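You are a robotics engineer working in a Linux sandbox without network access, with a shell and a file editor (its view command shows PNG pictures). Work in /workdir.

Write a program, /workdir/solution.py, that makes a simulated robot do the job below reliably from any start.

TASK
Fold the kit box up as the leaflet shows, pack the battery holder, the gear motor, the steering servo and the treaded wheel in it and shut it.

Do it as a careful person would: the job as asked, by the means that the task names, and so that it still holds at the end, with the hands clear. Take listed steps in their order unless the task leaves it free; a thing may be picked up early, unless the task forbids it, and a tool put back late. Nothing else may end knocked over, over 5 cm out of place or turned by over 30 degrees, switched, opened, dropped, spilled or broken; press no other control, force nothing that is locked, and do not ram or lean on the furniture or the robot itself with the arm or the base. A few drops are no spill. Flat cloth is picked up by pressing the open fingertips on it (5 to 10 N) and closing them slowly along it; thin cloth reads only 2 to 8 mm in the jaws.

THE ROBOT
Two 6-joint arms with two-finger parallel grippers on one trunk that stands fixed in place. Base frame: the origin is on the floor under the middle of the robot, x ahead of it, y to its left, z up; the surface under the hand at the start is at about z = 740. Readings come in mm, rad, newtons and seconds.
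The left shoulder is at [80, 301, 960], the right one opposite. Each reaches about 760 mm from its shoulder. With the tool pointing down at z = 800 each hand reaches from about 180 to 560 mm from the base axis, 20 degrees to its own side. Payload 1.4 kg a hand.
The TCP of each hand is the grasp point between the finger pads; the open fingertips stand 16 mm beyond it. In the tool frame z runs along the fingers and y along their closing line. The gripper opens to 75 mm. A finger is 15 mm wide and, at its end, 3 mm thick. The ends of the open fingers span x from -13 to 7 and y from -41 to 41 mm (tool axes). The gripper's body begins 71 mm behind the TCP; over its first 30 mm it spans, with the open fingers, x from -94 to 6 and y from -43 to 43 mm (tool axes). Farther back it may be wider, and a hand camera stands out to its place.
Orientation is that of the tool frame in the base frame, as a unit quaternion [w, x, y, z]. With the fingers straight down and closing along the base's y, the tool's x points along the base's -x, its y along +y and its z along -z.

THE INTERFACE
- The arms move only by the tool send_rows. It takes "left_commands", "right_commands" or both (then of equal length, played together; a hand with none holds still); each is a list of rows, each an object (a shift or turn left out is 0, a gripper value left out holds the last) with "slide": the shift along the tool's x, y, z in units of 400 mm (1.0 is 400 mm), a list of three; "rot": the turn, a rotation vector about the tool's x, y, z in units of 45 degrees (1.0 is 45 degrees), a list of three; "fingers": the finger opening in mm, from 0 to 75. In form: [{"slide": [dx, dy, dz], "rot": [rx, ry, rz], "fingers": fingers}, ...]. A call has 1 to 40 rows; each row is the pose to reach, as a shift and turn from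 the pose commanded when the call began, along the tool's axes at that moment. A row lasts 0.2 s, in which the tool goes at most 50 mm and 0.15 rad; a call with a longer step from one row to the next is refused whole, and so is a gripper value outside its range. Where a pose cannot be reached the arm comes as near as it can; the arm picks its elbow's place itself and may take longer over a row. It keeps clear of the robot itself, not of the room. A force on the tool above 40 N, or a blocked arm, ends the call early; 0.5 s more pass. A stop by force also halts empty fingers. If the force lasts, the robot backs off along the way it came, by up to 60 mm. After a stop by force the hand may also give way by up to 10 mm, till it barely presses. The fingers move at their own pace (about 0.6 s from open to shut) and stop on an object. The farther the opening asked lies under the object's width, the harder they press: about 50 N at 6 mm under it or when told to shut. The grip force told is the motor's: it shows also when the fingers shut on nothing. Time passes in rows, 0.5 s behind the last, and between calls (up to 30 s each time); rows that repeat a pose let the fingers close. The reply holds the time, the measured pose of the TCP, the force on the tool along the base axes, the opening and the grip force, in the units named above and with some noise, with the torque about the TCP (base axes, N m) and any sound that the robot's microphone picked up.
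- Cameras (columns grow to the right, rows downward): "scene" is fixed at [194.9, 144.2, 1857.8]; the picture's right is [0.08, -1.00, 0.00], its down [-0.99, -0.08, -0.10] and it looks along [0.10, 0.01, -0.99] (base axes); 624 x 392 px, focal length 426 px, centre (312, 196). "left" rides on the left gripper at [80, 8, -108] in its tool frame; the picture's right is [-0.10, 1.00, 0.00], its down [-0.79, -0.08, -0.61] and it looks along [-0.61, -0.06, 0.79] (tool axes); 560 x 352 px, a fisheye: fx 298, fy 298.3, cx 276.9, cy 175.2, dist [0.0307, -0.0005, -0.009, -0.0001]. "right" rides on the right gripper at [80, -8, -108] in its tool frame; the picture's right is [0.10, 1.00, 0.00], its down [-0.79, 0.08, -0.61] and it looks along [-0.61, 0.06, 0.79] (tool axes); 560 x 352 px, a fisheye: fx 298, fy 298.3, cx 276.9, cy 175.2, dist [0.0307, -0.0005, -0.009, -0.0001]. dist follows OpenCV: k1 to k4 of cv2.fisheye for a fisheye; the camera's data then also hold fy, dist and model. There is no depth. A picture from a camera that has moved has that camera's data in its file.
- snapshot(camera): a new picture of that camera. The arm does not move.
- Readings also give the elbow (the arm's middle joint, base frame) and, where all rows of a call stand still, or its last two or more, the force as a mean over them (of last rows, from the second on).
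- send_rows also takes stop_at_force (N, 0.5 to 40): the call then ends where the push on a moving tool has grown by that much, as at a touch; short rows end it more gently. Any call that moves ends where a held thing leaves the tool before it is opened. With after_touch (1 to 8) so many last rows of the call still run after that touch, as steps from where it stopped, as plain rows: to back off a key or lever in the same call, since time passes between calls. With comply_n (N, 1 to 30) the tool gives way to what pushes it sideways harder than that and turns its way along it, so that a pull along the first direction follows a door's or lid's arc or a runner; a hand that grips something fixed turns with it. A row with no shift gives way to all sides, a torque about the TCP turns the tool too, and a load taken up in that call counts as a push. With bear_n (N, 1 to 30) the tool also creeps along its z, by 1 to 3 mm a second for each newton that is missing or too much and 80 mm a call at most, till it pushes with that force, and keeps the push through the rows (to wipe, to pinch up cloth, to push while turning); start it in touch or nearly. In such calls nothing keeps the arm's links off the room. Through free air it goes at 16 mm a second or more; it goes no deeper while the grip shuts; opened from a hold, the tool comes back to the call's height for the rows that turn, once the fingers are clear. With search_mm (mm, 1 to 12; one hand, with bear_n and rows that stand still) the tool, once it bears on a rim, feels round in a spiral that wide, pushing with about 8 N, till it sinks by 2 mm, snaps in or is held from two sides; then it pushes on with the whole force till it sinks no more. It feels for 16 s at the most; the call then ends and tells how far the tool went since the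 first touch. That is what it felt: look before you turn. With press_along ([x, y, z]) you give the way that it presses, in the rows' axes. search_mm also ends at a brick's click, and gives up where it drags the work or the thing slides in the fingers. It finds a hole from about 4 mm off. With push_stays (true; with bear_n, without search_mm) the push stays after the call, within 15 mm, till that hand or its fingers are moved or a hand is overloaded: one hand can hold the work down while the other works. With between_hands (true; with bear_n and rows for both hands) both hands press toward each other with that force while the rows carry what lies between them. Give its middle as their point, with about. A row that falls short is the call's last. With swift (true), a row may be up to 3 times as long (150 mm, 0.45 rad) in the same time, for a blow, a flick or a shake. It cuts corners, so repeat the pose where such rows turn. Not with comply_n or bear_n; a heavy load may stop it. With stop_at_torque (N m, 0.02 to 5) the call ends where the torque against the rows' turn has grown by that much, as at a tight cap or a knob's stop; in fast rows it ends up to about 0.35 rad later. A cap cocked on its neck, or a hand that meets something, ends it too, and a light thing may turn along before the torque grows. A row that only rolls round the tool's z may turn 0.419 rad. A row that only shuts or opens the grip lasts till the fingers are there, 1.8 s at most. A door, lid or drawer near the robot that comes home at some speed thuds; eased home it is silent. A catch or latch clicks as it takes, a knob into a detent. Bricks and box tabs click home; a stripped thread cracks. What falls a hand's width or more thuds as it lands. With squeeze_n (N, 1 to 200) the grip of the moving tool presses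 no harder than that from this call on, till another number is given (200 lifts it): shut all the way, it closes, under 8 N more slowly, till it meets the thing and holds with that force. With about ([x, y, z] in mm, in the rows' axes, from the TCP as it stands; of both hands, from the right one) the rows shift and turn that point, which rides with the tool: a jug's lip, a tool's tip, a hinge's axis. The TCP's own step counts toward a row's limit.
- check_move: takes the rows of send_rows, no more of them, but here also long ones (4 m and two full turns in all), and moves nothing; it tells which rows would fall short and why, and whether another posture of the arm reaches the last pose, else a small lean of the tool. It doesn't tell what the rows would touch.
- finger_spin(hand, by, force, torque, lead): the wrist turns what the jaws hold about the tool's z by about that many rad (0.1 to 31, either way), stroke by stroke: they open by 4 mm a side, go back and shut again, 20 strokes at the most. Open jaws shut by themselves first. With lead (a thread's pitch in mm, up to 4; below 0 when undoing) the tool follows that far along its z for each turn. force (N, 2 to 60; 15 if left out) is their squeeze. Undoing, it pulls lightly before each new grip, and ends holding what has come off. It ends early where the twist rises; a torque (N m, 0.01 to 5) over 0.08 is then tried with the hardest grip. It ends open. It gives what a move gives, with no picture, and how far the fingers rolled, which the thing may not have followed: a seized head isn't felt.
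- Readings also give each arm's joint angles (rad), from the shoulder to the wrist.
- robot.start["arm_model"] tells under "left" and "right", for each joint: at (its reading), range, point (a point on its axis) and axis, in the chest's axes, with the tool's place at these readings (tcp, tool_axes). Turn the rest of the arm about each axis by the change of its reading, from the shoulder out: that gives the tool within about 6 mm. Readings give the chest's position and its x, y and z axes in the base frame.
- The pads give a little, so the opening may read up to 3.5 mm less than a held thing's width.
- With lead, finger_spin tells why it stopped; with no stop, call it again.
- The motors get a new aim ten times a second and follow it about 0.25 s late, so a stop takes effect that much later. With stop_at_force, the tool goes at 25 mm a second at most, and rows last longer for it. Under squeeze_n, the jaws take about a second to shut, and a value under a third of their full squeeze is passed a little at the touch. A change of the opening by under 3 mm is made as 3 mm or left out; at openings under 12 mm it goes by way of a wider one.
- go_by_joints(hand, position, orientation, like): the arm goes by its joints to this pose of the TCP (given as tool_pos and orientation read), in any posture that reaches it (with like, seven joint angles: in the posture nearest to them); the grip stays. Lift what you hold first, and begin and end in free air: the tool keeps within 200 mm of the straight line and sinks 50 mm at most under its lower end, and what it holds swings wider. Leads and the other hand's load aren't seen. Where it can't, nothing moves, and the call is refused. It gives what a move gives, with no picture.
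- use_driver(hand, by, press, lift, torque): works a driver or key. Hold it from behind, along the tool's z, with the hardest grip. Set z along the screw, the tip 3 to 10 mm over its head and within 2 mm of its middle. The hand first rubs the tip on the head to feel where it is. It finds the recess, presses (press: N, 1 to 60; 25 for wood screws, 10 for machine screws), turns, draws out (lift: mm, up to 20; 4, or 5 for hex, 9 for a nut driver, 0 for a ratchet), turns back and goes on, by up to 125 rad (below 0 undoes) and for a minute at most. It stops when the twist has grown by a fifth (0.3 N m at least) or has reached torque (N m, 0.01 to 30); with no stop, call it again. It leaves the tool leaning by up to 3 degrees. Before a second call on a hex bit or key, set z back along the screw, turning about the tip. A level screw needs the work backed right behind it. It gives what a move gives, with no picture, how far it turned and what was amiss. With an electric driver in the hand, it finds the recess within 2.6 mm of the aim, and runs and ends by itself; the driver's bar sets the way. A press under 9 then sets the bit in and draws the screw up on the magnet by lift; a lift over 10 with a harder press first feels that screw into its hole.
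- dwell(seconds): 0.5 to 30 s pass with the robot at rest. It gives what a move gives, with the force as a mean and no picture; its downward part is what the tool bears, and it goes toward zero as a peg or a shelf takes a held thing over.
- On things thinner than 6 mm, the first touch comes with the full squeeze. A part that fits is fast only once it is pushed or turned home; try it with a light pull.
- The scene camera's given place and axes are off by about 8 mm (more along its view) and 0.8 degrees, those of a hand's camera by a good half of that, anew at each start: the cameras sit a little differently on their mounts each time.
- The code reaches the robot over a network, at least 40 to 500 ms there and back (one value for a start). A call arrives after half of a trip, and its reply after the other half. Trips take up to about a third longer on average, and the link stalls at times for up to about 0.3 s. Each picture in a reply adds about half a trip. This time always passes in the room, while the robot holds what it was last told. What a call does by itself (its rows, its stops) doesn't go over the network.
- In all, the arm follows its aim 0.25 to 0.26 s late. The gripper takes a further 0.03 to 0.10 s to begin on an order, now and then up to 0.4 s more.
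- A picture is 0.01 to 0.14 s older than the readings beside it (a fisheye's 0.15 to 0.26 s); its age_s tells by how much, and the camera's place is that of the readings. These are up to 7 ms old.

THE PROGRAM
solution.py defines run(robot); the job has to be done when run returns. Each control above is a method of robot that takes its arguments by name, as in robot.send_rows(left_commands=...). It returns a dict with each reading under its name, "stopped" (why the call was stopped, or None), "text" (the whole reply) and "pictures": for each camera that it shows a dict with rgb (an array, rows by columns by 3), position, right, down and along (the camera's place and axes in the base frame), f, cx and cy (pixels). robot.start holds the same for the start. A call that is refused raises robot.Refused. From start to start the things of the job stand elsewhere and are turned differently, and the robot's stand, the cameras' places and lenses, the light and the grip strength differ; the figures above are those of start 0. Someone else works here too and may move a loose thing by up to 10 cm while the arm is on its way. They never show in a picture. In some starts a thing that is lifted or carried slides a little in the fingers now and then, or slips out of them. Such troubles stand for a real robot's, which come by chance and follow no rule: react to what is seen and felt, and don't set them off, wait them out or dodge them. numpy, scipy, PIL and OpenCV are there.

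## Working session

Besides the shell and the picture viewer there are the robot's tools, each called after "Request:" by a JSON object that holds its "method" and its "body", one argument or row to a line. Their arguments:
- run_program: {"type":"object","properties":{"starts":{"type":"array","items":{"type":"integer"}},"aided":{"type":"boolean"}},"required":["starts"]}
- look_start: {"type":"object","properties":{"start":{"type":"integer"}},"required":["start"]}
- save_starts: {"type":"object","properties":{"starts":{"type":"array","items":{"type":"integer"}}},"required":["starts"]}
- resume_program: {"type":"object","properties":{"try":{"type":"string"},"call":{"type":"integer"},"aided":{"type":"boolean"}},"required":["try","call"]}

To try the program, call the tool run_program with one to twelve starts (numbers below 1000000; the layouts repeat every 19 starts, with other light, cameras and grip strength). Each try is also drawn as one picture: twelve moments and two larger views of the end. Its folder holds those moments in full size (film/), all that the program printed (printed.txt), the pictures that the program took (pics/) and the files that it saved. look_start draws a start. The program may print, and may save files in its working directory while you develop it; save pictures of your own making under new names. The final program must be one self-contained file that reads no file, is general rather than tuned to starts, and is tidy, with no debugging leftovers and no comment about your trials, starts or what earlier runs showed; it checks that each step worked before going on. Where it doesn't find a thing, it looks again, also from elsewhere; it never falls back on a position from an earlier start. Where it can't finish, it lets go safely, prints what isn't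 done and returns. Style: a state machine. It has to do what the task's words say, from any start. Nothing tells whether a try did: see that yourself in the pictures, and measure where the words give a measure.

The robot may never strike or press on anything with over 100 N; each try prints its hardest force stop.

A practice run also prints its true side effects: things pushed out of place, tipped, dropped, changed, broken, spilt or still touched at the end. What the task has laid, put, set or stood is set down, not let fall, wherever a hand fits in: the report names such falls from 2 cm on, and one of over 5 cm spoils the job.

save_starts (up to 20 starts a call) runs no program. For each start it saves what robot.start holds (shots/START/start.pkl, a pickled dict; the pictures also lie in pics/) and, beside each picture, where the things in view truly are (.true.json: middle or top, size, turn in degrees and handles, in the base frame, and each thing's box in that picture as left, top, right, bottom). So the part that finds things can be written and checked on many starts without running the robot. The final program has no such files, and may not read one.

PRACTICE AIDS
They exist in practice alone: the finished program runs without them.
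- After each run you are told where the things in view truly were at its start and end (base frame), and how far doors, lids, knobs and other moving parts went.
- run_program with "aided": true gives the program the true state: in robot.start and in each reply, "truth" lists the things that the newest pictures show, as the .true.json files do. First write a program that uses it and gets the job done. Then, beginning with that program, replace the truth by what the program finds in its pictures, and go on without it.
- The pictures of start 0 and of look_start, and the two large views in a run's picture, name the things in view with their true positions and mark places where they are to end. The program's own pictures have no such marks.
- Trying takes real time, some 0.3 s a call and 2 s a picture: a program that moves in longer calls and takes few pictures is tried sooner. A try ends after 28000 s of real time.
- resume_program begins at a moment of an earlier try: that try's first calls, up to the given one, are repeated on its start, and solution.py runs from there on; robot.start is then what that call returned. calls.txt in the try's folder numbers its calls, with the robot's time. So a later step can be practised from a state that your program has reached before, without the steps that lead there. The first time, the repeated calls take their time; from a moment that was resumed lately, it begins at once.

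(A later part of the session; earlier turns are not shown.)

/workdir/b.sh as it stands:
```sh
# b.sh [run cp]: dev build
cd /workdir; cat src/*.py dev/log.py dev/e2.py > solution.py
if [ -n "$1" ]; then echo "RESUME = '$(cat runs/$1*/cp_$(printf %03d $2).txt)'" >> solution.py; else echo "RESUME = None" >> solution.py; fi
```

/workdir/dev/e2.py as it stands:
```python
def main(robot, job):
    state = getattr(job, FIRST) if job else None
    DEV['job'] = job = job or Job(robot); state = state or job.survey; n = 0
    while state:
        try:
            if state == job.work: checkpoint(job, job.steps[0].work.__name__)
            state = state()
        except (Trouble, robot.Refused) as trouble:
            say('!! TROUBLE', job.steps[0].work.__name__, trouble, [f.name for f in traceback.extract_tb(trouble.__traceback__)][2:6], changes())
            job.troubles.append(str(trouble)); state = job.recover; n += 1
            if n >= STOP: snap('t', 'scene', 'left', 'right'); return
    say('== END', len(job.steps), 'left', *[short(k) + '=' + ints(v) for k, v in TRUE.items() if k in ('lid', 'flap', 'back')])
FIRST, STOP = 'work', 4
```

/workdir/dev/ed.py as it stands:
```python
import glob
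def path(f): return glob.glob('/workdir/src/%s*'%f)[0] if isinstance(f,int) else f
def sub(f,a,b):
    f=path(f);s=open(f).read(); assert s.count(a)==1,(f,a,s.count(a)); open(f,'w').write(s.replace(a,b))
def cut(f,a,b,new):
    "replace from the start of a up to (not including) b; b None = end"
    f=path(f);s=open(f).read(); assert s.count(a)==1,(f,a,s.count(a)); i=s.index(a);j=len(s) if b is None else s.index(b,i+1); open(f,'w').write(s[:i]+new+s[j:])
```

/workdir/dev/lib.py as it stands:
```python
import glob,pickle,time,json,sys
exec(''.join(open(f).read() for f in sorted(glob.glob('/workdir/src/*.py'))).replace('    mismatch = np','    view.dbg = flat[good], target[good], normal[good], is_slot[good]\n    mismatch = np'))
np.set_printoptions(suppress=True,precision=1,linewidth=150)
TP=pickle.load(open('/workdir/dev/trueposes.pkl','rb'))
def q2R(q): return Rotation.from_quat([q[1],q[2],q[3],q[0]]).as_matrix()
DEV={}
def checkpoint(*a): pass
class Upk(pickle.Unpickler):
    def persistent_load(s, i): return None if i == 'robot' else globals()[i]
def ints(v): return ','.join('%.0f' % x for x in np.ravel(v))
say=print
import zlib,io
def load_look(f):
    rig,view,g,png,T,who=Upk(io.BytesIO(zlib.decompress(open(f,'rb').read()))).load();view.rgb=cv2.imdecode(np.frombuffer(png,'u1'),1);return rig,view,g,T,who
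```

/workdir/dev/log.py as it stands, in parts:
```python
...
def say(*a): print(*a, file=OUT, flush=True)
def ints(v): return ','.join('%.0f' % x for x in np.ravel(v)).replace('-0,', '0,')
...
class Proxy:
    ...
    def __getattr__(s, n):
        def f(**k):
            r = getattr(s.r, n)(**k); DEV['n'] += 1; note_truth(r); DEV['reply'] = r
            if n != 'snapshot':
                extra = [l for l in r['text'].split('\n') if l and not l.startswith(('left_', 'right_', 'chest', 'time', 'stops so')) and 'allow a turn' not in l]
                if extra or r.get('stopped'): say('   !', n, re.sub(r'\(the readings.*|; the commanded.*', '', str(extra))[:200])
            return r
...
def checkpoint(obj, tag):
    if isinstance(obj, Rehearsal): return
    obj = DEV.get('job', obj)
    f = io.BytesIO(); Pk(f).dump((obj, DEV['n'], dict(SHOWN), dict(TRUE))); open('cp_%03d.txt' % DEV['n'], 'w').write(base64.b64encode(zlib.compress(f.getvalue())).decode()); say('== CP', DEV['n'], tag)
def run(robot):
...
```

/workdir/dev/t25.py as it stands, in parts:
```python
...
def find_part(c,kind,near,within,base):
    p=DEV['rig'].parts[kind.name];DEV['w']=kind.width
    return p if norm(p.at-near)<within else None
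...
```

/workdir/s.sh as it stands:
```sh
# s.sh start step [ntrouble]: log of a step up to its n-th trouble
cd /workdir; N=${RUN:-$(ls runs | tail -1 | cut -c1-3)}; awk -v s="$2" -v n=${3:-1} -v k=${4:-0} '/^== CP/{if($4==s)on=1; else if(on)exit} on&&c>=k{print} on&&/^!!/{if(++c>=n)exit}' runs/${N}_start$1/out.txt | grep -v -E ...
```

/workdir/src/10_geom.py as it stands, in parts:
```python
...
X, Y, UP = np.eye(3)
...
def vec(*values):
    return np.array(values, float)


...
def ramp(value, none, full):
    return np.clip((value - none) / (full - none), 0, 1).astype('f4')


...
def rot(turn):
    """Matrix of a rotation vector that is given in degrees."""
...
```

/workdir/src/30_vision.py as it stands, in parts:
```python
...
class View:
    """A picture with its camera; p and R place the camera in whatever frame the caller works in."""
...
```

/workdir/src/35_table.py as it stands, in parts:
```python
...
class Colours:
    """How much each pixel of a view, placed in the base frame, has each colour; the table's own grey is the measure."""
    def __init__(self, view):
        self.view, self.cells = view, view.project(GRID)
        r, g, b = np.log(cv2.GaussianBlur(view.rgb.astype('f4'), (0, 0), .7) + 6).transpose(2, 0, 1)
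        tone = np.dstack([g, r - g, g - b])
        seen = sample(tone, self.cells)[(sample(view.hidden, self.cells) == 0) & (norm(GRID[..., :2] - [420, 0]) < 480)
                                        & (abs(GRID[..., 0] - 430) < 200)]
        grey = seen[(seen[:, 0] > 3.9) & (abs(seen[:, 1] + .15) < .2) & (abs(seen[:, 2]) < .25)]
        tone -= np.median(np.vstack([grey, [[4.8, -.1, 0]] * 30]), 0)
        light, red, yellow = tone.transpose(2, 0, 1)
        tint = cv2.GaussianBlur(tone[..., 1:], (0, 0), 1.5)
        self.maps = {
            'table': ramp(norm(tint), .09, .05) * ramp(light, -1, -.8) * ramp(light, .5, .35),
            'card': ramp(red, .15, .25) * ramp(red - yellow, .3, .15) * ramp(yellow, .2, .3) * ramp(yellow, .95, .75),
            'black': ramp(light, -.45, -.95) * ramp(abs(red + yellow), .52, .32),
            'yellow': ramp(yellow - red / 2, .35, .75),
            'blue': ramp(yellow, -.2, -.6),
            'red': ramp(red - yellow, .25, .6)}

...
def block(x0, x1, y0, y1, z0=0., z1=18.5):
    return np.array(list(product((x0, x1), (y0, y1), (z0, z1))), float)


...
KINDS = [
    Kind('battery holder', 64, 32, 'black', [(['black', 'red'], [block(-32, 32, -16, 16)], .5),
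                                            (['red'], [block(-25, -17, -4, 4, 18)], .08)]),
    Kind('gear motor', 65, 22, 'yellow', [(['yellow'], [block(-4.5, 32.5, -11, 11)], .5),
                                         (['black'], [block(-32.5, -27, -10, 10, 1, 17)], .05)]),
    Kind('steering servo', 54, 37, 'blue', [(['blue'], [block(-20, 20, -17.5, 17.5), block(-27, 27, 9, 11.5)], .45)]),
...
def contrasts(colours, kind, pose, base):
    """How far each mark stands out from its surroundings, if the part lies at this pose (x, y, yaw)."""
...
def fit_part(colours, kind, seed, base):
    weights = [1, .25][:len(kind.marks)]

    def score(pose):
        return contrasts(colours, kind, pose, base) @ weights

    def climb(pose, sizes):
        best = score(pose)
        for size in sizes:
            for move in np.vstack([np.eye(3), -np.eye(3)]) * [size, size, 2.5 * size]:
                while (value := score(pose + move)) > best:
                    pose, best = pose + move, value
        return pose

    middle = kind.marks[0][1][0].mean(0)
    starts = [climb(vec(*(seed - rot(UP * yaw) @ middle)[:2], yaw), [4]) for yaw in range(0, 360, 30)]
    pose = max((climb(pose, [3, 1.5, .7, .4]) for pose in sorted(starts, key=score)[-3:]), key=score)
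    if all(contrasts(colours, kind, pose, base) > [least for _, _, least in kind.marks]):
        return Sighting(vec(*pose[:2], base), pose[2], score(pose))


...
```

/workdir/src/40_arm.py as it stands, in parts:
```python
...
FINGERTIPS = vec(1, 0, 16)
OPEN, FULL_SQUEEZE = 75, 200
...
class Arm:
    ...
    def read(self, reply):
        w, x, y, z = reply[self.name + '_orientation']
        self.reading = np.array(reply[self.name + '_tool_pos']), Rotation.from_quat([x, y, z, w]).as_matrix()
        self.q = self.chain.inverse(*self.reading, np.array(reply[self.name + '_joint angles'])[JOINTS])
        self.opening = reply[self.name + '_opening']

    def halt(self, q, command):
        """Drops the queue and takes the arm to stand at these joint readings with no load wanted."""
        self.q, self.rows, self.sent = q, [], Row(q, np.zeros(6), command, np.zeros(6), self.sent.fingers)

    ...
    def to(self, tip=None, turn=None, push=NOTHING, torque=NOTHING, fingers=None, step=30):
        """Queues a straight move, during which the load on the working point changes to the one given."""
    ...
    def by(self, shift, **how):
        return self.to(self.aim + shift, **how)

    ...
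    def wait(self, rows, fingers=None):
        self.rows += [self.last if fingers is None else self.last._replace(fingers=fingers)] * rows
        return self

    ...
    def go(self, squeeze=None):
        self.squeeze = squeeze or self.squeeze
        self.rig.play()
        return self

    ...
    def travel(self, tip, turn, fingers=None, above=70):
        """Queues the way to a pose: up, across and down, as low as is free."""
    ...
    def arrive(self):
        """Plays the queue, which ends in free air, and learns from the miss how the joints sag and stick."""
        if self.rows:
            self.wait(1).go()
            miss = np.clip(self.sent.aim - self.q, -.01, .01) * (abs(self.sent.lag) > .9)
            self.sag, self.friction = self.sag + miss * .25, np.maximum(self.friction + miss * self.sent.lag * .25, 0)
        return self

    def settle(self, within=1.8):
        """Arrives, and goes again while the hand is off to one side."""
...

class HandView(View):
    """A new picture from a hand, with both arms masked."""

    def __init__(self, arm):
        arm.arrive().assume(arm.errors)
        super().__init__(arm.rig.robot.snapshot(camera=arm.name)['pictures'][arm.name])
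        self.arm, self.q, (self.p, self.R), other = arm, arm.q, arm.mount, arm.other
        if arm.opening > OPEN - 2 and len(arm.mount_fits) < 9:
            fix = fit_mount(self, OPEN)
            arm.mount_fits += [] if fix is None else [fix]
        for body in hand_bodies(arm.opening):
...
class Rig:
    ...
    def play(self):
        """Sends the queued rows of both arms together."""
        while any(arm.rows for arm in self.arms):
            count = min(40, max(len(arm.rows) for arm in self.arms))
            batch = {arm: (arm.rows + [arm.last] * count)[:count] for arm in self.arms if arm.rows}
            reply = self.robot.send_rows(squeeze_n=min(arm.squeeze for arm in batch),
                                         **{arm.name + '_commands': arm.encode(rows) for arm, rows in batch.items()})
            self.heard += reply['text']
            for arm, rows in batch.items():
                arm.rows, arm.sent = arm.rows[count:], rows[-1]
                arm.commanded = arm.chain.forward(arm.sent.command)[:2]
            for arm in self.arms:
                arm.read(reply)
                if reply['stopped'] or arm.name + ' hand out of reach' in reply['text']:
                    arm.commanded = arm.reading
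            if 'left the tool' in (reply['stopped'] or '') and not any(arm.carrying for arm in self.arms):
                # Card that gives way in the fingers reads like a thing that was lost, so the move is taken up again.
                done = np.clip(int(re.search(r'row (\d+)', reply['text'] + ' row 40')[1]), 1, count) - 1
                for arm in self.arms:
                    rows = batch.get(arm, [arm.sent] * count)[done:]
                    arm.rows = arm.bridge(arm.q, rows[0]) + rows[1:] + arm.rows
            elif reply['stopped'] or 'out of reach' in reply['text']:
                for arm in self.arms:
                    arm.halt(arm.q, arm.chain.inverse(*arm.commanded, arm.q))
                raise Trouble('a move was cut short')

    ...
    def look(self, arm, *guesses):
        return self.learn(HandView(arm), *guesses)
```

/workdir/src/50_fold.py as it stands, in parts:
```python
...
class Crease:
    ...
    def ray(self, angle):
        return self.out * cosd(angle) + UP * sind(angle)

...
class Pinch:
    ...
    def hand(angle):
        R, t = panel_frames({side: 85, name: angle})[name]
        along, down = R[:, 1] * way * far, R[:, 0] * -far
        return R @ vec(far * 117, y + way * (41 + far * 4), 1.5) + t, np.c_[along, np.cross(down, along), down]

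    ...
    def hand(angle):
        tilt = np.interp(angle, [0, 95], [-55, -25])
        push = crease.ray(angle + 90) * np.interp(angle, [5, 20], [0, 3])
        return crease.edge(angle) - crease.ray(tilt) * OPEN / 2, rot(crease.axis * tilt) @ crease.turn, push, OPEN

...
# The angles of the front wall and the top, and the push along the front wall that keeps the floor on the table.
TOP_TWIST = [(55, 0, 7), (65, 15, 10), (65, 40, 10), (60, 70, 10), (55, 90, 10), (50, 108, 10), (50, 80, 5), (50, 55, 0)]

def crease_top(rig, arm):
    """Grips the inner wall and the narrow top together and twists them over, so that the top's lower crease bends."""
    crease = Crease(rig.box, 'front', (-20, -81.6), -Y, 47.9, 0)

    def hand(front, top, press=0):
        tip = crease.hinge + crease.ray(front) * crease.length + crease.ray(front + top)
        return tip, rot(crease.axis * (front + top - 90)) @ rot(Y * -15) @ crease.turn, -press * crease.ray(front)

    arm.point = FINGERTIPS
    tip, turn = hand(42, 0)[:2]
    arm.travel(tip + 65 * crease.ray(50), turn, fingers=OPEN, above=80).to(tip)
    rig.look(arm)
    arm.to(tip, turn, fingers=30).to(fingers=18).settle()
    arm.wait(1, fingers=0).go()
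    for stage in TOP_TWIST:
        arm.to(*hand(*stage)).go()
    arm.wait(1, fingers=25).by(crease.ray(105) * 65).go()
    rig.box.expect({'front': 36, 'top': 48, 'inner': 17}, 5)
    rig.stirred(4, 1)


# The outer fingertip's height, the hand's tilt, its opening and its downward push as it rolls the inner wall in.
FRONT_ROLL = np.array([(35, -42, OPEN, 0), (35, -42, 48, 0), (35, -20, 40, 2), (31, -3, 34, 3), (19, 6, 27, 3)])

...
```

```bash
cd /workdir && G="part|inside|TROUBLE|   !" sh s.sh 23 pack 3 | head -40; G="part|inside|TROUBLE|   !|pick_up" sh s.sh 29 pack 2 | tail -22
```

```text
   inside
   part battery holder 640,-411 moved 6,-1,0 -3 77 right (0, 32)
   part battery holder 642,-413 moved 2,-2,0 1 73 right (0, 32)
   inside holder 26,-36,98
   part gear motor 501,-400 moved 1,0,0 1 93 right (180, 12)
   part gear motor 471,-492 moved -30,-92,0 6 90 right (180, 12)
   part gear motor 472,-491 moved 1,0,0 -4 96 right (180, 12)
   part gear motor 445,-485 moved -28,7,0 1 102 right (180, 12)
   part gear motor 472,-492 moved 27,-7,0 0 94 right (180, 12)
   part gear motor 472,-490 moved 0,2,0 -1 98 right (180, 12)
   part gear motor 445,-485 moved -27,5,0 0 106 right (180, 12)
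   part gear motor 472,-492 moved 27,-7,0 -2 94 right (180, 12)
   part gear motor 473,-490 moved 0,2,0 1 97 right (180, 12)
   part gear motor 446,-485 moved -27,5,0 2 109 right (180, 12)
!! TROUBLE pack the gear motor does not stay where it is ['pack', 'pack_part', 'move_part'] 
   inside holder 25,-35,99
   part gear motor 471,-492 moved 26,-8,0 11 93 right (0, 12)
   part gear motor 473,-490 moved 2,2,0 0 97 right (0, 12)
   part gear motor 446,-485 moved -27,5,0 1 106 right (0, 12)
   part gear motor 473,-493 moved 27,-8,0 -2 94 right (0, 12)
   part gear motor 473,-490 moved 0,2,0 2 97 right (0, 12)
   part gear motor 446,-485 moved -27,5,0 1 101 right (0, 12)
   part gear motor 474,-492 moved 27,-7,0 -2 95 right (0, 12)
   part gear motor 473,-490 moved -1,2,0 0 97 right (0, 12)
   part gear motor 446,-485 moved -27,5,0 1 109 right (0, 12)
!! TROUBLE pack the gear motor does not stay where it is ['pack', 'pack_part', 'move_part'] 
   inside holder 26,-35,99
   part gear motor 445,-486 moved 2,-4,0 11 91 right (0, 12)
   part gear motor 446,-485 moved 1,1,0 2 93 right (0, 12)
   inside holder 49,-35,96 motor 3,37,96
   part steering servo 603,258 moved 4,-2,0 4 68 left (0, 22)
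   part steering servo 603,261 moved 0,3,0 2 72 left (0, 22)
   inside holder 50,-34,97 motor 4,38,96 servo -33,-34,62
   part treaded wheel 395,-479 moved 1,-3,0 0 105 right (210, 22)
   part treaded wheel 395,-478 moved 0,1,0 0 105 right (210, 22)
   inside holder 50,-34,97 motor 9,40,88 servo -33,-34,62 wheel -34,26,97
#436 l pick_up 7,526,37 e-1,-1,-0 r0,0,0 F0,1,1 o46 
#437 l pick_up 7,526,11 e-7,-3,-4 r0,1,0 F0,0,-3 o46 
#438 l pick_up 7,526,11 e-6,-1,-4 r0,1,0 F0,0,-3 o21/28 
   inside holder 37,-37,97 motor 36,48,95
   part steering servo 606,406 moved 3,5,0 -8 70 left (0, 22)
#451 l pick_up 212,513,38 e-5,-3,-2 r-1,1,0 F4,1,-1 o61 
#452 l pick_up 212,513,38 e-6,-1,-4 r0,1,-0 F3,1,0 o61 
#453 l pick_up 212,513,38 e-5,-1,-4 r0,1,-0 F0,1,-1 o61 
   part steering servo 606,407 moved 0,1,0 2 70 left (0, 22)
#456 l pick_up 212,514,38 e-12,-3,-15 r-1,2,0 F1,2,0 o61 
#457 l pick_up 212,514,38 e-7,-1,-5 r0,1,0 F2,0,0 o61 
#458 l pick_up 212,514,38 e-2,1,-3 r0,0,0 F3,1,-1 o61 
#459 l pick_up 212,514,12 e-15,-4,-4 r-1,3,-0 F5,1,-6 o61 
!! TROUBLE pack the fingers do not get round the steering servo ['pack', 'pack_part', 'move_part', 'pick_up'] 
   inside holder 37,-34,94 motor 36,50,93
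   part steering servo 609,405 moved 6,6,0 -8 70 left (0, 22)
#491 l pick_up 215,521,38 e-2,-2,-4 r0,0,0 F7,2,-0 o61 
#492 l pick_up 215,521,38 e0,-1,-3 r0,0,0 F6,1,1 o61 
   part steering servo 609,405 moved 0,0,0 1 71 left (0, 22)
#494 l pick_up 215,522,38 e0,-1,-3 r0,0,0 F2,0,1 o61 
#495 l pick_up 215,522,12 e-9,-3,-3 r-1,2,0 F3,1,-6 o61 
!! TROUBLE pack the fingers do not get round the steering servo ['pack', 'pack_part', 'move_part', 'pick_up'] 
```

```bash
cd /workdir && export OMP_NUM_THREADS=1 OPENBLAS_NUM_THREADS=1 && cat > dev/t34.py <<'EOF'
exec(open('/workdir/dev/lib.py').read())
np.set_printoptions(precision=2)
for d in sys.argv[1:]:
    fs=sorted(glob.glob('runs/%s/L*.pkl'%d))
    for f in fs[len(fs)//2],fs[-9],fs[-2]:
        rig=load_look(f)[0]
        for a in rig.arms: print(f[-12:-4],a.name[0],np.degrees(a.sag),np.degrees(a.friction))
EOF
python3 dev/t34.py 089_start29 089_start23 088_start9; ls runs/089_start29 | grep -v -E "^(L|look|cp_)"; sed -n 570,571p runs/089_start29/calls.txt | cut -c1-300; ls runs/089_start23/pics | wc -l; grep -n -B3 -m1 "445,-485" runs/089_start23/out.txt | cut -c1-100; ls runs/089_start23/pics | tail -3
```

```text
t29/L263 l [-0.39  0.31 -0.38 -0.65 -0.86 -0.13] [0.35 0.62 0.23 0.43 0.34 0.05]
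t29/L263 r [-0.01 -0.43  0.22 -0.11 -0.06 -0.07] [0.22 0.55 0.48 0.7  0.7  0.08]
t29/L425 l [ 0.13 -0.14 -1.59  3.44  0.7  -0.86] [0.   0.61 0.31 0.14 0.18 0.49]
t29/L425 r [ 0.14 -0.21  0.07 -0.14  0.07  0.08] [0.02 0.62 0.41 0.57 0.31 0.13]
t29/L577 l [ 0.38  0.98 -4.38  4.75  0.91 -1.33] [0.12 0.95 1.52 0.72 0.16 0.29]
t29/L577 r [ 0.22 -0.11 -0.16 -0.18  0.23  0.21] [0.3  0.6  0.42 0.27 0.49 0.38]
t23/L284 l [ 0.19  0.07 -0.09 -0.06  0.07  0.21] [0.05 0.47 0.4  0.35 0.27 0.39]
t23/L284 r [ 0.42 -2.41  1.57 -2.67  0.45  1.07] [0.25 1.01 0.26 0.66 1.39 0.66]
t23/L441 l [ 0.01 -0.14 -1.21  3.26  0.69 -0.83] [0.   0.7  0.   0.14 0.14 0.31]
t23/L441 r [ 0.06 -1.24  0.06 -0.88  0.39  0.03] [0.12 1.84 0.63 0.94 0.59 0.28]
t23/L608 l [ 0.29  0.68 -2.52  3.69  0.43 -1.  ] [0.03 1.05 1.16 0.8  0.37 0.37]
t23/L608 r [-0.09 -0.03 -0.15 -0.   -0.07 -0.06] [0.16 0.69 0.3  0.26 0.43 0.36]
rt9/L229 l [-0.24  0.39 -0.12 -0.   -0.34 -0.35] [0.13 0.51 0.18 0.08 0.39 0.38]
rt9/L229 r [ 0.15 -0.19  0.11 -0.14 -0.07  0.25] [0.15 0.57 0.26 0.25 0.43 0.22]
rt9/L332 l [-0.08  0.18 -0.22  0.19 -0.03 -0.12] [0.09 0.45 0.18 0.08 0.16 0.23]
rt9/L332 r [ 0.03  0.15 -0.22  0.04 -0.05  0.15] [0.17 0.59 0.36 0.37 0.32 0.35]
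rt9/L418 l [-0.19  0.18 -0.1  -0.1  -0.07 -0.14] [0.28 0.44 0.34 0.05 0.31 0.4 ]
rt9/L418 r [ 0.15  0.05 -0.03 -0.11  0.03  0.2 ] [0.11 0.67 0.31 0.06 0.34 0.22]
calls.txt
film
film.png
out.txt
pics
printed.txt
solution.py
st_l.png
st_r.png
st_s.png
570 1419.6 s send_rows
571 1420.8 s send_rows
244
460-#449 r pick_up 77,-376,37 e-2,1,-2 r0,1,-0 F3,-1,0 o46 
461-#450 r pick_up 77,-376,37 e6,-3,12 r-1,-2,0 F-2,1,0 o46 
462-#451 r still_there 77,-376,37 e-2,2,-1 r0,0,-0 F2,-1,-1 o46 
463:   part gear motor 445,-485 moved -28,7,0 1 102 right (180, 12)
667_right.png
678_right.json
678_right.png
```

```bash
cd /workdir && grep -h -o "stopped in row.*commanded.*" runs/*/out.txt runs/*/printed.txt 2>/dev/null | sed -E 's/[0-9.]+/N/g; s/left|right/S/g' | sort | uniq -c | sort -rn | head -8 | cut -c1-420; grep -n "   !" runs/089_start29/out.txt | cut -c1-170 | head; grep -A4 -B2 "   ! " runs/089_start29/out.txt | cut -c1-130 | head -24
```

```text
      9 stopped in row N (S hand): the held thing S the tool; the commanded pose is now the measured one']
      8 stopped in row N (S hand): the force on the tool passed its limit at N N (the readings are from after the stop); the commanded pose is now the measured o
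      3 stopped in row N (S hand): the arm was blocked (hand on something outside); the commanded pose is now the measured one']
      2 stopped in row N (S hand): the force on the tool passed its limit at N N (the readings are from after the stop); the commanded pose is now the measured on
      2 stopped in row N (S hand): the arm was blocked; the commanded pose is now the measured one']
      1 stopped in row N (S hand): the force on the tool passed its limit at N N (the readings are from after the stop); the commanded pose is now the measured one ['stops so far: N, the hardest at N N', 'stopped in row N (S hand): the force on the tool passed its limit at N N (the readings are from after the stop); the commanded pose is now the measured one']
      1 stopped in row N (S hand): the force on the tool passed its limit at N N (the readings are from after the stop); the commanded pose is now the measured 
      1 stopped in row N (S hand): the force on the tool passed its limit at N N (the readings are from after the stop); the commanded pose is now the measured
81:   ! send_rows ['stopped in row 12 (right hand): the held thing left the tool
82:   ! send_rows ['stopped in row 1 (right hand): the held thing left the tool
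113:   ! send_rows ['stopped in row 13 (right hand): the held thing left the tool
114:   ! send_rows ['stopped in row 1 (right hand): the held thing left the tool
225:   ! send_rows ['stopped in row 5 (right hand): the held thing left the tool
231:   ! send_rows ['heard: click, click']
285:   ! send_rows ['stopped in row 4 (left hand): the held thing left the tool
#73 r bend -98,-50,2 e-7,-1,-2 r0,2,0 F1,0,-24 o75 
#74 r bend -98,-50,2 e8,2,0 r0,-2,0 F4,-1,-25 o67/14 
   ! send_rows ['stopped in row 12 (right hand): the held thing left the tool
   ! send_rows ['stopped in row 1 (right hand): the held thing left the tool
*77 r bend -82,-50,19 e10,0,-6 r0,-2,1 F7,1,-29 o43 box=394,-180,741,6,0 s-=44
#78 r bend -93,-50,22 e4,1,1 r1,-1,0 F-1,0,-15 o74 
#79 r bend -93,-50,66 e7,2,0 r1,-2,-0 F-3,-1,1 o74 
#80 r crease_in_stages -114,-50,57 e3,1,-4 r0,-1,0 F0,0,-0 o74 
--
#106 r bend 102,-20,2 e-2,1,-5 r1,0,-0 F5,-1,-24 o74 
*107 r bend 102,-20,2 e-2,0,-2 r0,1,-0 F-5,-1,-25 o65/10 box=397,-179,741,6,0
   ! send_rows ['stopped in row 13 (right hand): the held thing left the tool
   ! send_rows ['stopped in row 1 (right hand): the held thing left the tool
*110 r bend 88,-20,22 e-12,2,-10 r0,3,1 F-6,-1,-20 o50 box=381,-181,741,5,0 s+=23
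#111 r bend 96,-20,23 e0,0,1 r-1,1,-0 F0,0,-20 o74 
#112 r bend 96,-20,67 e-9,-1,-4 r0,3,0 F4,1,-1 o75 
#113 r crease_in_stages 114,-20,48 e-6,-1,-6 r0,2,0 F1,0,0 o75 
--
*219 r follow -25,-66,42 e0,2,1 r1,0,-0 F-1,3,-4 o40/4 inner=35 s+=85 top=62
*220 r follow -25,-68,32 e0,2,3 r1,0,-0 F2,3,-6 o34/1 fe+=94 fe-=94 inner=40 s+=88 s-=88 top=81
   ! send_rows ['stopped in row 5 (right hand): the held thing left the tool
*222 r follow -25,-72,18 e-1,0,6 r0,0,-0 F1,5,-10 o27/4 inner=52 s+=90 s-=90 top=98
*223 r roll_front -25,-73,19 e1,-6,6 r-2,-1,0 F-1,4,-5 o8/60 fe+=90 fe-=90 inner=116 top=64
#224 r seat_tabs -25,-73,19 e1,-6,6 r-1,-1,-0 F0,3,-3 o9/15 
```

```bash
cd /workdir; cat > solution.py <<'EOF'
import numpy as np
def show(t,r):
    print(t,*['%s %s %s F%s'%(s[0],r[s+'_tool_pos'],np.round(np.degrees(r[s+'_joint angles']),1).tolist(),np.round(r[s+'_ft_force']).astype(int)) for s in ('left','right')],r['time'])
def run(robot):
    r=robot.start;show('start',r);print([l for l in r['text'].split('\n') if 'stop' in l])
    show('dwell',robot.dwell(seconds=1))
    up=[dict(slide=[0,0,-.1*(i+1)],fingers=60) for i in range(3)]
    r=robot.send_rows(left_commands=up+up[-1:]);show('up',r)
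    p,q,j=r['left_tool_pos'],r['left_orientation'],r['left_joint angles']
    for k in range(2):
        r=robot.go_by_joints(hand='left',position=p,orientation=q,like=j);show('gbj',r);print([l for l in r['text'].split('\n') if not l.startswith(('left','right','chest'))])
        for s in (1,-1):
            show('rows',robot.send_rows(left_commands=[dict(slide=[.04*s,.04*s,.04*s],rot=[.08*s]*3)]*2+[dict(slide=[0,0,0])]*2))
        robot.send_rows(left_commands=[dict(slide=[.02,0,-.04])]*2)
EOF
```

```text
(no output)
```

Request:
{"method": "resume_program", "body": {
  "try": "089_start29",
  "call": 221
}}

```text
start 29: the program ran to its end; ended at 590 s after 10 calls; force stops 0; side effects: kit box front is still touched; kit box inner is still touched; picture: runs/090_start29/film.png
truly, at the start (base frame, mm): kit box middle [446.0, 37.0, 741.0], turned -24.0 degrees; battery holder middle [640.0, -201.0, 749.0], turned 88.0 degrees; kit box inside top [446.0, 39.0, 743.0], turned -24.0 degrees; gear motor middle [403.0, 413.0, 749.0], turned 2.0 degrees; steering servo middle [606.0, 405.0, 749.0], turned -2.0 degrees; treaded wheel middle [363.0, -279.0, 749.0], turned 70.0 degrees; kit box left back ear middle [387.0, 178.0, 741.0], turned to 0.0 degrees (shut 90.0, open 0.0); kit box inner wall middle [381.0, -109.0, 741.0], turned to 0.0 degrees (shut 90.0, open 0.0); kit box wall top middle [392.0, -85.0, 741.0], turned to -0.0 degrees (shut 90.0, open 0.0); kit box left front ear middle [301.0, -17.0, 741.0], turned to -0.0 degrees (shut 90.0, open 0.0); kit box front wall middle [403.0, -60.0, 741.0], turned to -0.0 degrees (shut 90.0, open 0.0); kit box left side middle [344.0, 82.0, 741.0], turned to 0.0 degrees (shut 90.0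, open 0.0); kit box left lid wing middle [438.0, 269.0, 741.0], turned to 0.0 degrees (shut 90.0, open 0.0); kit box back wall middle [488.0, 134.0, 741.0], turned to -0.0 degrees (shut 90.0, open 0.0); kit box right front ear middle [503.0, -106.0, 741.0], turned to -0.0 degrees (shut 90.0, open 0.0); kit box lid middle [529.0, 226.0, 741.0], turned to 0.0 degrees (shut 90.0, open 0.0)
truly, at the end (base frame, mm): kit box middle [363.0, -183.0, 742.0], turned 4.0 degrees; battery holder middle [512.0, -402.0, 749.0], turned -10.0 degrees; kit box inside top [362.0, -182.0, 743.0], turned 4.0 degrees; gear motor middle [403.0, 413.0, 749.0], turned 2.0 degrees; steering servo middle [606.0, 405.0, 749.0], turned -2.0 degrees; treaded wheel middle [356.0, -483.0, 749.0], turned 27.0 degrees; kit box wall top middle [368.0, -261.0, 789.0], turned to 97.0 degrees (shut 90.0, open 0.0); kit box inner wall middle [367.0, -245.0, 768.0], turned to 51.3 degrees (shut 90.0, open 0.0); kit box front wall middle [368.0, -264.0, 766.0], turned to 90.6 degrees (shut 90.0, open 0.0); kit box left front ear middle [311.0, -264.0, 765.0], turned to 92.4 degrees (shut 90.0, open 0.0); kit box right front ear middle [425.0, -256.0, 765.0], turned to 92.4 degrees (shut 90.0, open 0.0); kit box left side middle [276.0, -189.0, 766.0], turned to 90.3 degrees (shut 90.0, open 0.0); kit box back wall middle [355.0, -78.0, 741.0], turned to 0.1 degrees (shut 90.0, open 0.0); kit box left back ear middle [255.0, -90.0, 766.0], turned to -32.8 degrees (shut 90.0, open 0.0); kit box right side middle [449.0, -177.0, 766.0], turned to 90.3 degrees (shut 90.0, open 0.0); kit box right back ear middle [450.0, -73.0, 765.0], turned to -19.4 degrees (shut 90.0, open 0.0)
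truly, parts that move: kit box left back ear turns from 90 (shut) to 0 (open) degrees: 0 at the start, -54.2 to 0.3 on the way, -32.8 at the end; kit box inner wall turns from 90 (shut) to 0 (open) degrees: 0 at the start, 0 to 51.3 on the way, 51.3 at the end; kit box wall top turns from 90 (shut) to 0 (open) degrees: -0 at the start, -0 to 97.3 on the way, 97 at the end; kit box left front ear turns from 90 (shut) to 0 (open) degrees: -0 at the start, -53.8 to 167.3 on the way, 92.4 at the end; kit box front wall turns from 90 (shut) to 0 (open) degrees: -0 at the start, -0.1 to 90.9 on the way, 90.6 at the end; kit box left side turns from 90 (shut) to 0 (open) degrees: 0 at the start, 0 to 156.1 on the way, 90.3 at the end; kit box left lid wing turns from 90 (shut) to 0 (open) degrees: 0 at the start, 0 to 0.1 on the way, 0.1 at the end; kit box back wall turns from 90 (shut) to 0 (open) degrees: -0 at the start, -4.4 to 0.4 on the way, 0.1 at the end
start l [354.5, -145.1, 763.2] [52.8, 52.9, 0.0, 82.0, 14.8, 71.3, -27.3] F[0 0 1] r [340.9, -252.5, 779.3] [11.2, 27.6, 0.0, 119.7, 32.0, 95.1, 8.5] F[ 0 -1  1] 575.9
['stopped in row 5 (right hand): the held thing left the tool; the commanded pose is now the measured one']
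dwell l [354.6, -145.1, 763.3] [52.8, 52.9, 0.0, 82.0, 14.8, 71.3, -27.3] F[0 1 1] r [340.9, -252.3, 779.2] [11.2, 27.6, 0.0, 119.7, 32.0, 95.0, 8.5] F[ 1 -1  0] 577.7
up l [348.5, -75.1, 854.6] [48.2, 32.8, 0.0, 94.1, 25.7, 70.0, -31.8] F[ 1 -1 -1] r [340.7, -252.0, 779.1] [11.2, 27.6, 0.0, 119.7, 31.9, 94.9, 8.5] F[0 0 1] 579.1
gbj l [348.2, -75.1, 854.3] [48.2, 32.8, 0.0, 94.0, 25.7, 70.1, -31.8] F[0 0 1] r [340.4, -252.5, 779.2] [11.2, 27.6, 0.0, 119.7, 32.1, 94.9, 8.5] F[-1 -1  1] 580.1
['time: 580.1']
rows l [348.8, -72.4, 848.7] [47.8, 33.8, 0.0, 93.4, 26.6, 69.4, -32.5] F[ 3 -2  0] r [340.4, -252.4, 779.2] [11.2, 27.6, 0.0, 119.7, 32.1, 94.9, 8.5] F[0 0 0] 581.6
rows l [348.1, -74.0, 856.5] [48.3, 32.2, 0.0, 94.5, 25.5, 70.4, -31.7] F[-2  2  0] r [340.3, -252.3, 779.3] [11.2, 27.6, 0.0, 119.7, 32.1, 94.9, 8.5] F[0 0 0] 583.3
gbj l [349.5, -72.5, 858.7] [47.9, 32.1, 0.0, 94.1, 26.3, 70.0, -32.1] F[-2  3  0] r [340.3, -252.2, 779.3] [11.2, 27.6, 0.0, 119.7, 32.1, 94.8, 8.5] F[1 0 0] 585.5
['time: 585.5']
rows l [346.8, -73.0, 848.2] [48.0, 33.4, 0.0, 94.4, 25.6, 69.6, -32.0] F[ 3 -1  1] r [340.3, -252.1, 779.3] [11.2, 27.6, 0.0, 119.7, 32.1, 94.8, 8.5] F[0 0 0] 587.1
rows l [345.8, -77.1, 858.6] [48.7, 31.9, 0.0, 94.6, 25.2, 70.6, -31.0] F[-2  1  0] r [340.2, -252.1, 779.3] [11.2, 27.6, 0.0, 119.7, 32.1, 94.8, 8.5] F[0 0 1] 588.7
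```

```bash
cd /workdir && export OMP_NUM_THREADS=1 OPENBLAS_NUM_THREADS=1; cat > /tmp/e.py <<'EOF'
exec(open('/workdir/dev/ed.py').read())
sub(40,"    def halt(self, q, command):",'''    def hold_still(self):
        """Makes the measured pose the commanded one; a stop leaves that unknown, as the arm relaxes after it."""
        self.commanded = p, R = self.reading
        with suppress(self.rig.robot.Refused):
            self.rig.robot.go_by_joints(hand=self.name, position=p.tolist(), like=np.insert(self.q, 2, 0).tolist(),
                                        orientation=np.roll(Rotation.from_matrix(R).as_quat(), 1).tolist())

    def halt(self, q, command):''')
sub(40,"                    arm.commanded = arm.reading\n","                    arm.hold_still()\n")
sub(40,"            self.sag, self.friction = self.sag + miss * .25, np.maximum(self.friction + miss * self.sent.lag * .25, 0)\n",
"""            self.sag = np.clip(self.sag + miss * .25, -.015, .015)
            self.friction = np.clip(self.friction + miss * self.sent.lag * .25, 0, .02)
""")
sub(40,"\n\nclass HandView",'''
    def creep(self, tip, way):
        """Closes in on a place in ever shorter moves that all go one way, so that no joint has to turn back."""
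        self.to(tip - 4 * way, step=6).wait(1).go()
        for _ in range(4):
            if (gap := (tip - self.tip) @ way) > .5:
                self.by(way * min(.8 * gap, 4)).wait(1).go()
        return self


class HandView''')
cut(50,"    def hand(front, top, press=0):","    arm.wait(1, fingers=25).by(crease.ray(105)",'''    def hand(front, top, press=0):
        tip = crease.hinge + crease.ray(front) * crease.length + crease.ray(front + top) * short
        return tip, rot(crease.axis * (front + top - 90)) @ rot(Y * -15) @ crease.turn, -press * crease.ray(front)

    arm.point, short, outward = FINGERTIPS, 1.5, crease.ray(42)
    tip, turn = hand(42, 0)[:2]
    arm.travel(tip + 65 * crease.ray(50), turn, fingers=OPEN, above=80).to(tip + 12 * outward)
    rig.look(arm)
    for short in 1.5, 3.5, 5.5, 7.5:
        tip = hand(42, 0)[0]
        arm.to(tip + 12 * outward, turn, fingers=24).settle(2.5).creep(tip, -outward).wait(1, fingers=0).go()
        arm.to(*hand(42, 0, 7)).to(*hand(42, 28, 10)).go()
        # Fingertips that reach across the crease swing the whole wall instead of bending the top.
        if (arm.tip - arm.aim) @ crease.ray(132) < 6:
            break
        arm.to(*hand(42, 0)).wait(1, fingers=24)
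    for stage in TOP_TWIST:
        arm.to(*hand(*stage)).go()
''')
sub(50,"TOP_TWIST = [(55, 0, 7), (65, 15, 10), (65, 40, 10),","TOP_TWIST = [(55, 40, 10),")
sub('/workdir/dev/log.py',"r = getattr(s.r, n)(**k); DEV","""
            try: r = getattr(s.r, n)(**k)
            except s.Refused as e: say('   ! refused', n, str(e)[:200]); raise
            DEV""".lstrip())
sub('/workdir/dev/log.py',"say('== CP', DEV['n'], tag)","say('== CP', DEV['n'], tag, 'sag', *[ints(np.degrees(a.sag) * 10) for a in obj.rig.arms])")
EOF
python3 /tmp/e.py; python3 - <<'EOF'
import glob,json,cv2,numpy as np
fs=[f for f in sorted(glob.glob('/workdir/runs/089_start23/pics/*right.json')) if (p:=json.load(open(f))['position'])[1]<-430 and p[2]<900]
print([f[-14:-5] for f in fs])
cv2.imwrite('/workdir/view/b.png',np.hstack([cv2.imread(f[:-4]+'png')[::-1,::-1] for f in fs[2:4]]))
EOF
```

```text
['507_right', '515_right', '523_right', '557_right', '564_right', '570_right', '603_right']
```

View /workdir/view/b.png

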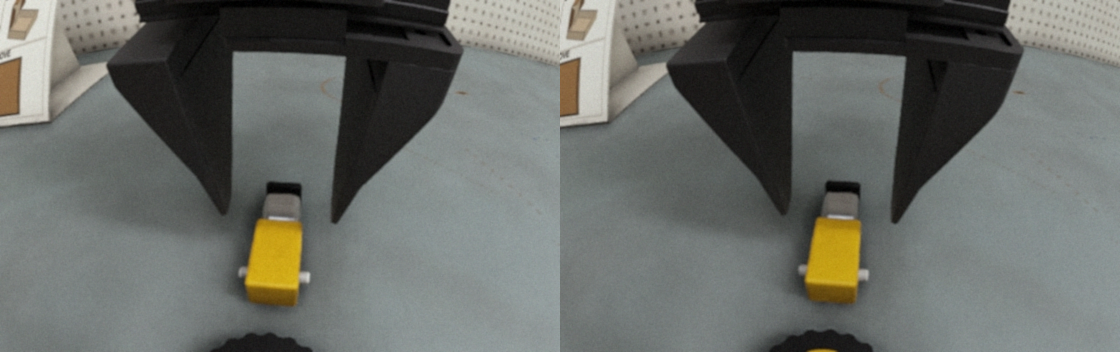

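```bash
cd /workdir && export OMP_NUM_THREADS=1 OPENBLAS_NUM_THREADS=1 && cat > /tmp/e.py <<'EOF'
exec(open('/workdir/dev/ed.py').read())
sub(35,"            'yellow': ramp(","            'metal': ramp(red, .04, .09) * ramp(abs(yellow), .22, .14) * ramp(light, -.9, -.6),\n            'yellow': ramp(")
sub(35,"[block(-32.5, -27, -10, 10, 1, 17)], .05)]),","[block(-32.5, -27, -10, 10, 1, 17)], .05),\n                                         (['metal'], [block(-26, -6, -8, 8, 12, 17)], -.1)]),")
sub(35,"weights = [1, .25][:len(kind.marks)]","weights = [1, .25, .4][:len(kind.marks)]")
EOF
python3 /tmp/e.py; cat > dev/t35.py <<'EOF'
# gear motor marks, as found and flipped, over hand pictures of runs
exec(open('/workdir/dev/lib.py').read())
from multiprocessing import Pool
K=KINDS[1]
def one(f):
    j=json.load(open(f));j['rgb']=cv2.imread(f[:-4]+'png')[...,::-1];v=View(j)
    if v.p[2]>1060: return
    c=Colours(v);best=None
    for base in 728,740,752:
        p=find_part(c,K,v.p+X*60,170,base)
        if p and (best is None or p.score>best.score): best=p
    if not best or best.score<.75: return
    p=best;fl=p.at+rot(UP*p.yaw)@vec(28,0,0)
    return f[-29:-5],int(v.p[2]),ints(contrasts(c,K,vec(*p.at[:2],p.yaw),p.at[2])*100),ints(contrasts(c,K,vec(*fl[:2],p.yaw+180),p.at[2])*100)
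if __name__=='__main__':
    with Pool(2) as P:
        for r in P.imap(one,sorted(f for a in sys.argv[1:] for f in glob.glob(a))):
            if r: print(*r)
EOF
python3 dev/t35.py 'runs/089_start23/pics/[56]*t.json' 'runs/089_start2[29]/pics/[045]*t.json' 'runs/089_start36/pics/0*t.json' 'runs/088_start9/pics/[34]*t.json' | sed 's/pics.//' | awk 'NR%2' | head -30
```

```text
088_start9/306_left 890 78,7,28 78,9,-1
088_start9/324_left 921 71,7,34 71,1,-2
088_start9/407_left 875 92,10,42 92,0,-0
88_start9/443_right 1019 90,36,61 90,-1,-1
88_start9/458_right 1019 90,36,56 90,-1,-2
89_start22/028_left 890 90,34,27 90,0,-0
9_start23/502_right 945 91,41,51 0,0,0
9_start23/509_right 941 90,33,51 90,27,-0
9_start23/515_right 874 94,21,55 94,64,0
9_start23/519_right 933 92,40,49 0,0,0
9_start23/553_right 936 90,30,48 90,26,0
9_start23/557_right 874 94,21,55 94,63,0
9_start23/561_right 931 92,39,49 0,0,0
9_start23/566_right 934 90,33,50 90,30,0
9_start23/570_right 875 94,27,55 94,73,0
9_start23/603_right 876 91,22,50 91,28,0
9_start23/635_right 1018 88,54,31 88,0,0
9_start29/049_right 892 67,41,0 67,-4,0
89_start29/489_left 871 93,12,50 93,0,-0
9_start29/544_right 1016 85,38,69 85,0,-0
89_start36/000_left 1059 85,42,62 85,0,-0
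89_start36/044_left 898 90,36,43 90,0,-1
89_start36/062_left 892 79,41,44 79,7,0
```

```bash
cd /workdir && sed -i 's/weights = \[1, .25, .4\]/weights = [1, .2, .5]/; s/1, 17)\], .05),/1, 17)], .04),/' src/35_table.py; G='^[*L!]|   !' W=130 sh s.sh 36 fold_sides | tail -12; G='^[*L!]|   !' W=130 sh s.sh 29 fold_wings
```

```text
awk: fatal: cannot open file `runs/090_start36/out.txt' for reading: No such file or directory
awk: fatal: cannot open file `runs/090_start29/out.txt' for reading: No such file or directory
```

```bash
cd /workdir && export RUN=089; G='^[*L!]|   !' W=130 sh s.sh 36 fold_sides | tail -12; G='^[*L!]|   !' W=130 sh s.sh 29 fold_wings
```

```text
*157 r bend 100,-20,10 e-9,-2,-6 r0,2,-0 F-1,0,-2 o75 box=356,-183,746,1,3 s+=4
*158 r bend 100,-20,10 e11,4,4 r1,-1,-0 F2,1,-0 o75 box=359,-184,742,2,0 s+=10
*162 r bend 85,-20,21 e-16,2,-5 r1,3,1 F-8,0,-24 o55/8 box=342,-182,741,1,0 s+=62
*163 r bend 95,-20,23 e-3,1,3 r0,1,-0 F-2,2,-12 o74 box=331,-181,741,0,0 s+=29
L166 r  118/0.79/198 d26,-1,-0 r-1,0,1 boxerr3,6,1 s+ 30~2(29)
*169 r bend 95,-20,10 e-15,-5,-1 r-1,4,0 F-1,0,0 o75 box=324,-180,742,-1,0
*171 r bend 95,-20,2 e-10,0,-2 r-1,1,-0 F-4,-1,-26 o61/4 s+=33
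*172 r bend 75,-20,17 e-27,1,-10 r1,6,1 F-7,-1,-24 o32 box=311,-180,741,-1,0 s+=105
*173 r bend 89,-20,24 e-13,-1,-0 r0,4,-0 F0,-1,-14 o74 s+=55
L176 r  153/0.92/126 d22,0,1 r-1,-1,1 boxerr3,7,1 s+ 56~2(55)
*181 r bend 86,-20,9 e-6,0,-2 r0,1,0 F-5,-1,-24 o67 s+=59
!! TROUBLE fold_sides the right arm would meet something ['fold_sides', '', 'bend', 'roll_to'] 
L271 l  142/0.99/-115 d-2,1,0 r0,0,0 boxerr-3,3,-0
*276 l bend 20,289,1 e0,-2,0 r0,0,0 F0,-4,-28 o66/16 box=391,-101,742,3,0
*277 l bend 20,274,20 e0,-1,-1 r0,-1,-0 F1,-4,-30 o52/10 flap=69
   ! send_rows ['stopped in row 4 (left hand): the held thing left the tool
*279 l bend 20,283,23 e1,6,3 r2,0,0 F0,1,-19 o74 box=391,-108,742,3,0 flap=34
*280 l bend 20,283,68 e7,-12,-7 r-4,-2,1 F-3,2,1 o75 box=390,-115,742,2,0
L282 l  147/0.95/-106 d1,11,0 r0,0,1 boxerr-4,4,0 flap 38~2(34)
*283 l bend 20,283,13 e8,-11,-4 r-3,-2,1 F1,-1,-3 o75 flap=14
*286 l bend 20,283,5 e8,-7,-5 r-2,-1,0 F2,-1,-26 o75 flap=3
*287 l bend 20,283,5 e0,-5,-1 r-1,1,0 F2,-4,-28 o68 flap=0
*288 l bend 20,262,14 e0,-6,0 r-2,1,1 F2,-6,-31 o39 flap=14
L292 l  171/1.00/-102 d-1,3,-0 r0,0,-0 boxerr-4,2,0 flap 18~2(14)
*293 l bend 20,287,10 e11,-8,-1 r-2,-2,1 F-1,0,-2 o75 flap=9
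*296 l bend 20,287,2 e9,-4,-4 r1,-3,-0 F-1,3,-28 o75 flap=-0
*298 l bend 20,268,18 e-1,-8,-4 r-2,1,0 F2,-5,-29 o37 flap=11
L302 l  141/0.97/-68 d1,0,-0 r0,0,-0 boxerr-4,3,0 flap 17~2(11)
!! TROUBLE fold_wings the crease of the flap does not take ['fold_wings', '', 'check'] 
```

```bash
cd /workdir && export OMP_NUM_THREADS=1 OPENBLAS_NUM_THREADS=1; python3 dev/t25.py 21 24 | cut -c1-60,150-; sh b.sh; python3 -c "import solution"
```

```text
2 servo l0/0 >512,400 h43; wheel r-60/0 >272,-400 h44; drag el r75/12 >-41,-27 h81; 19s
5 holder r0/0 >372,-400 h42; servo l0/0 >312,440 h45; drag |l r-60/22 >-41,27 h181; 20s
```

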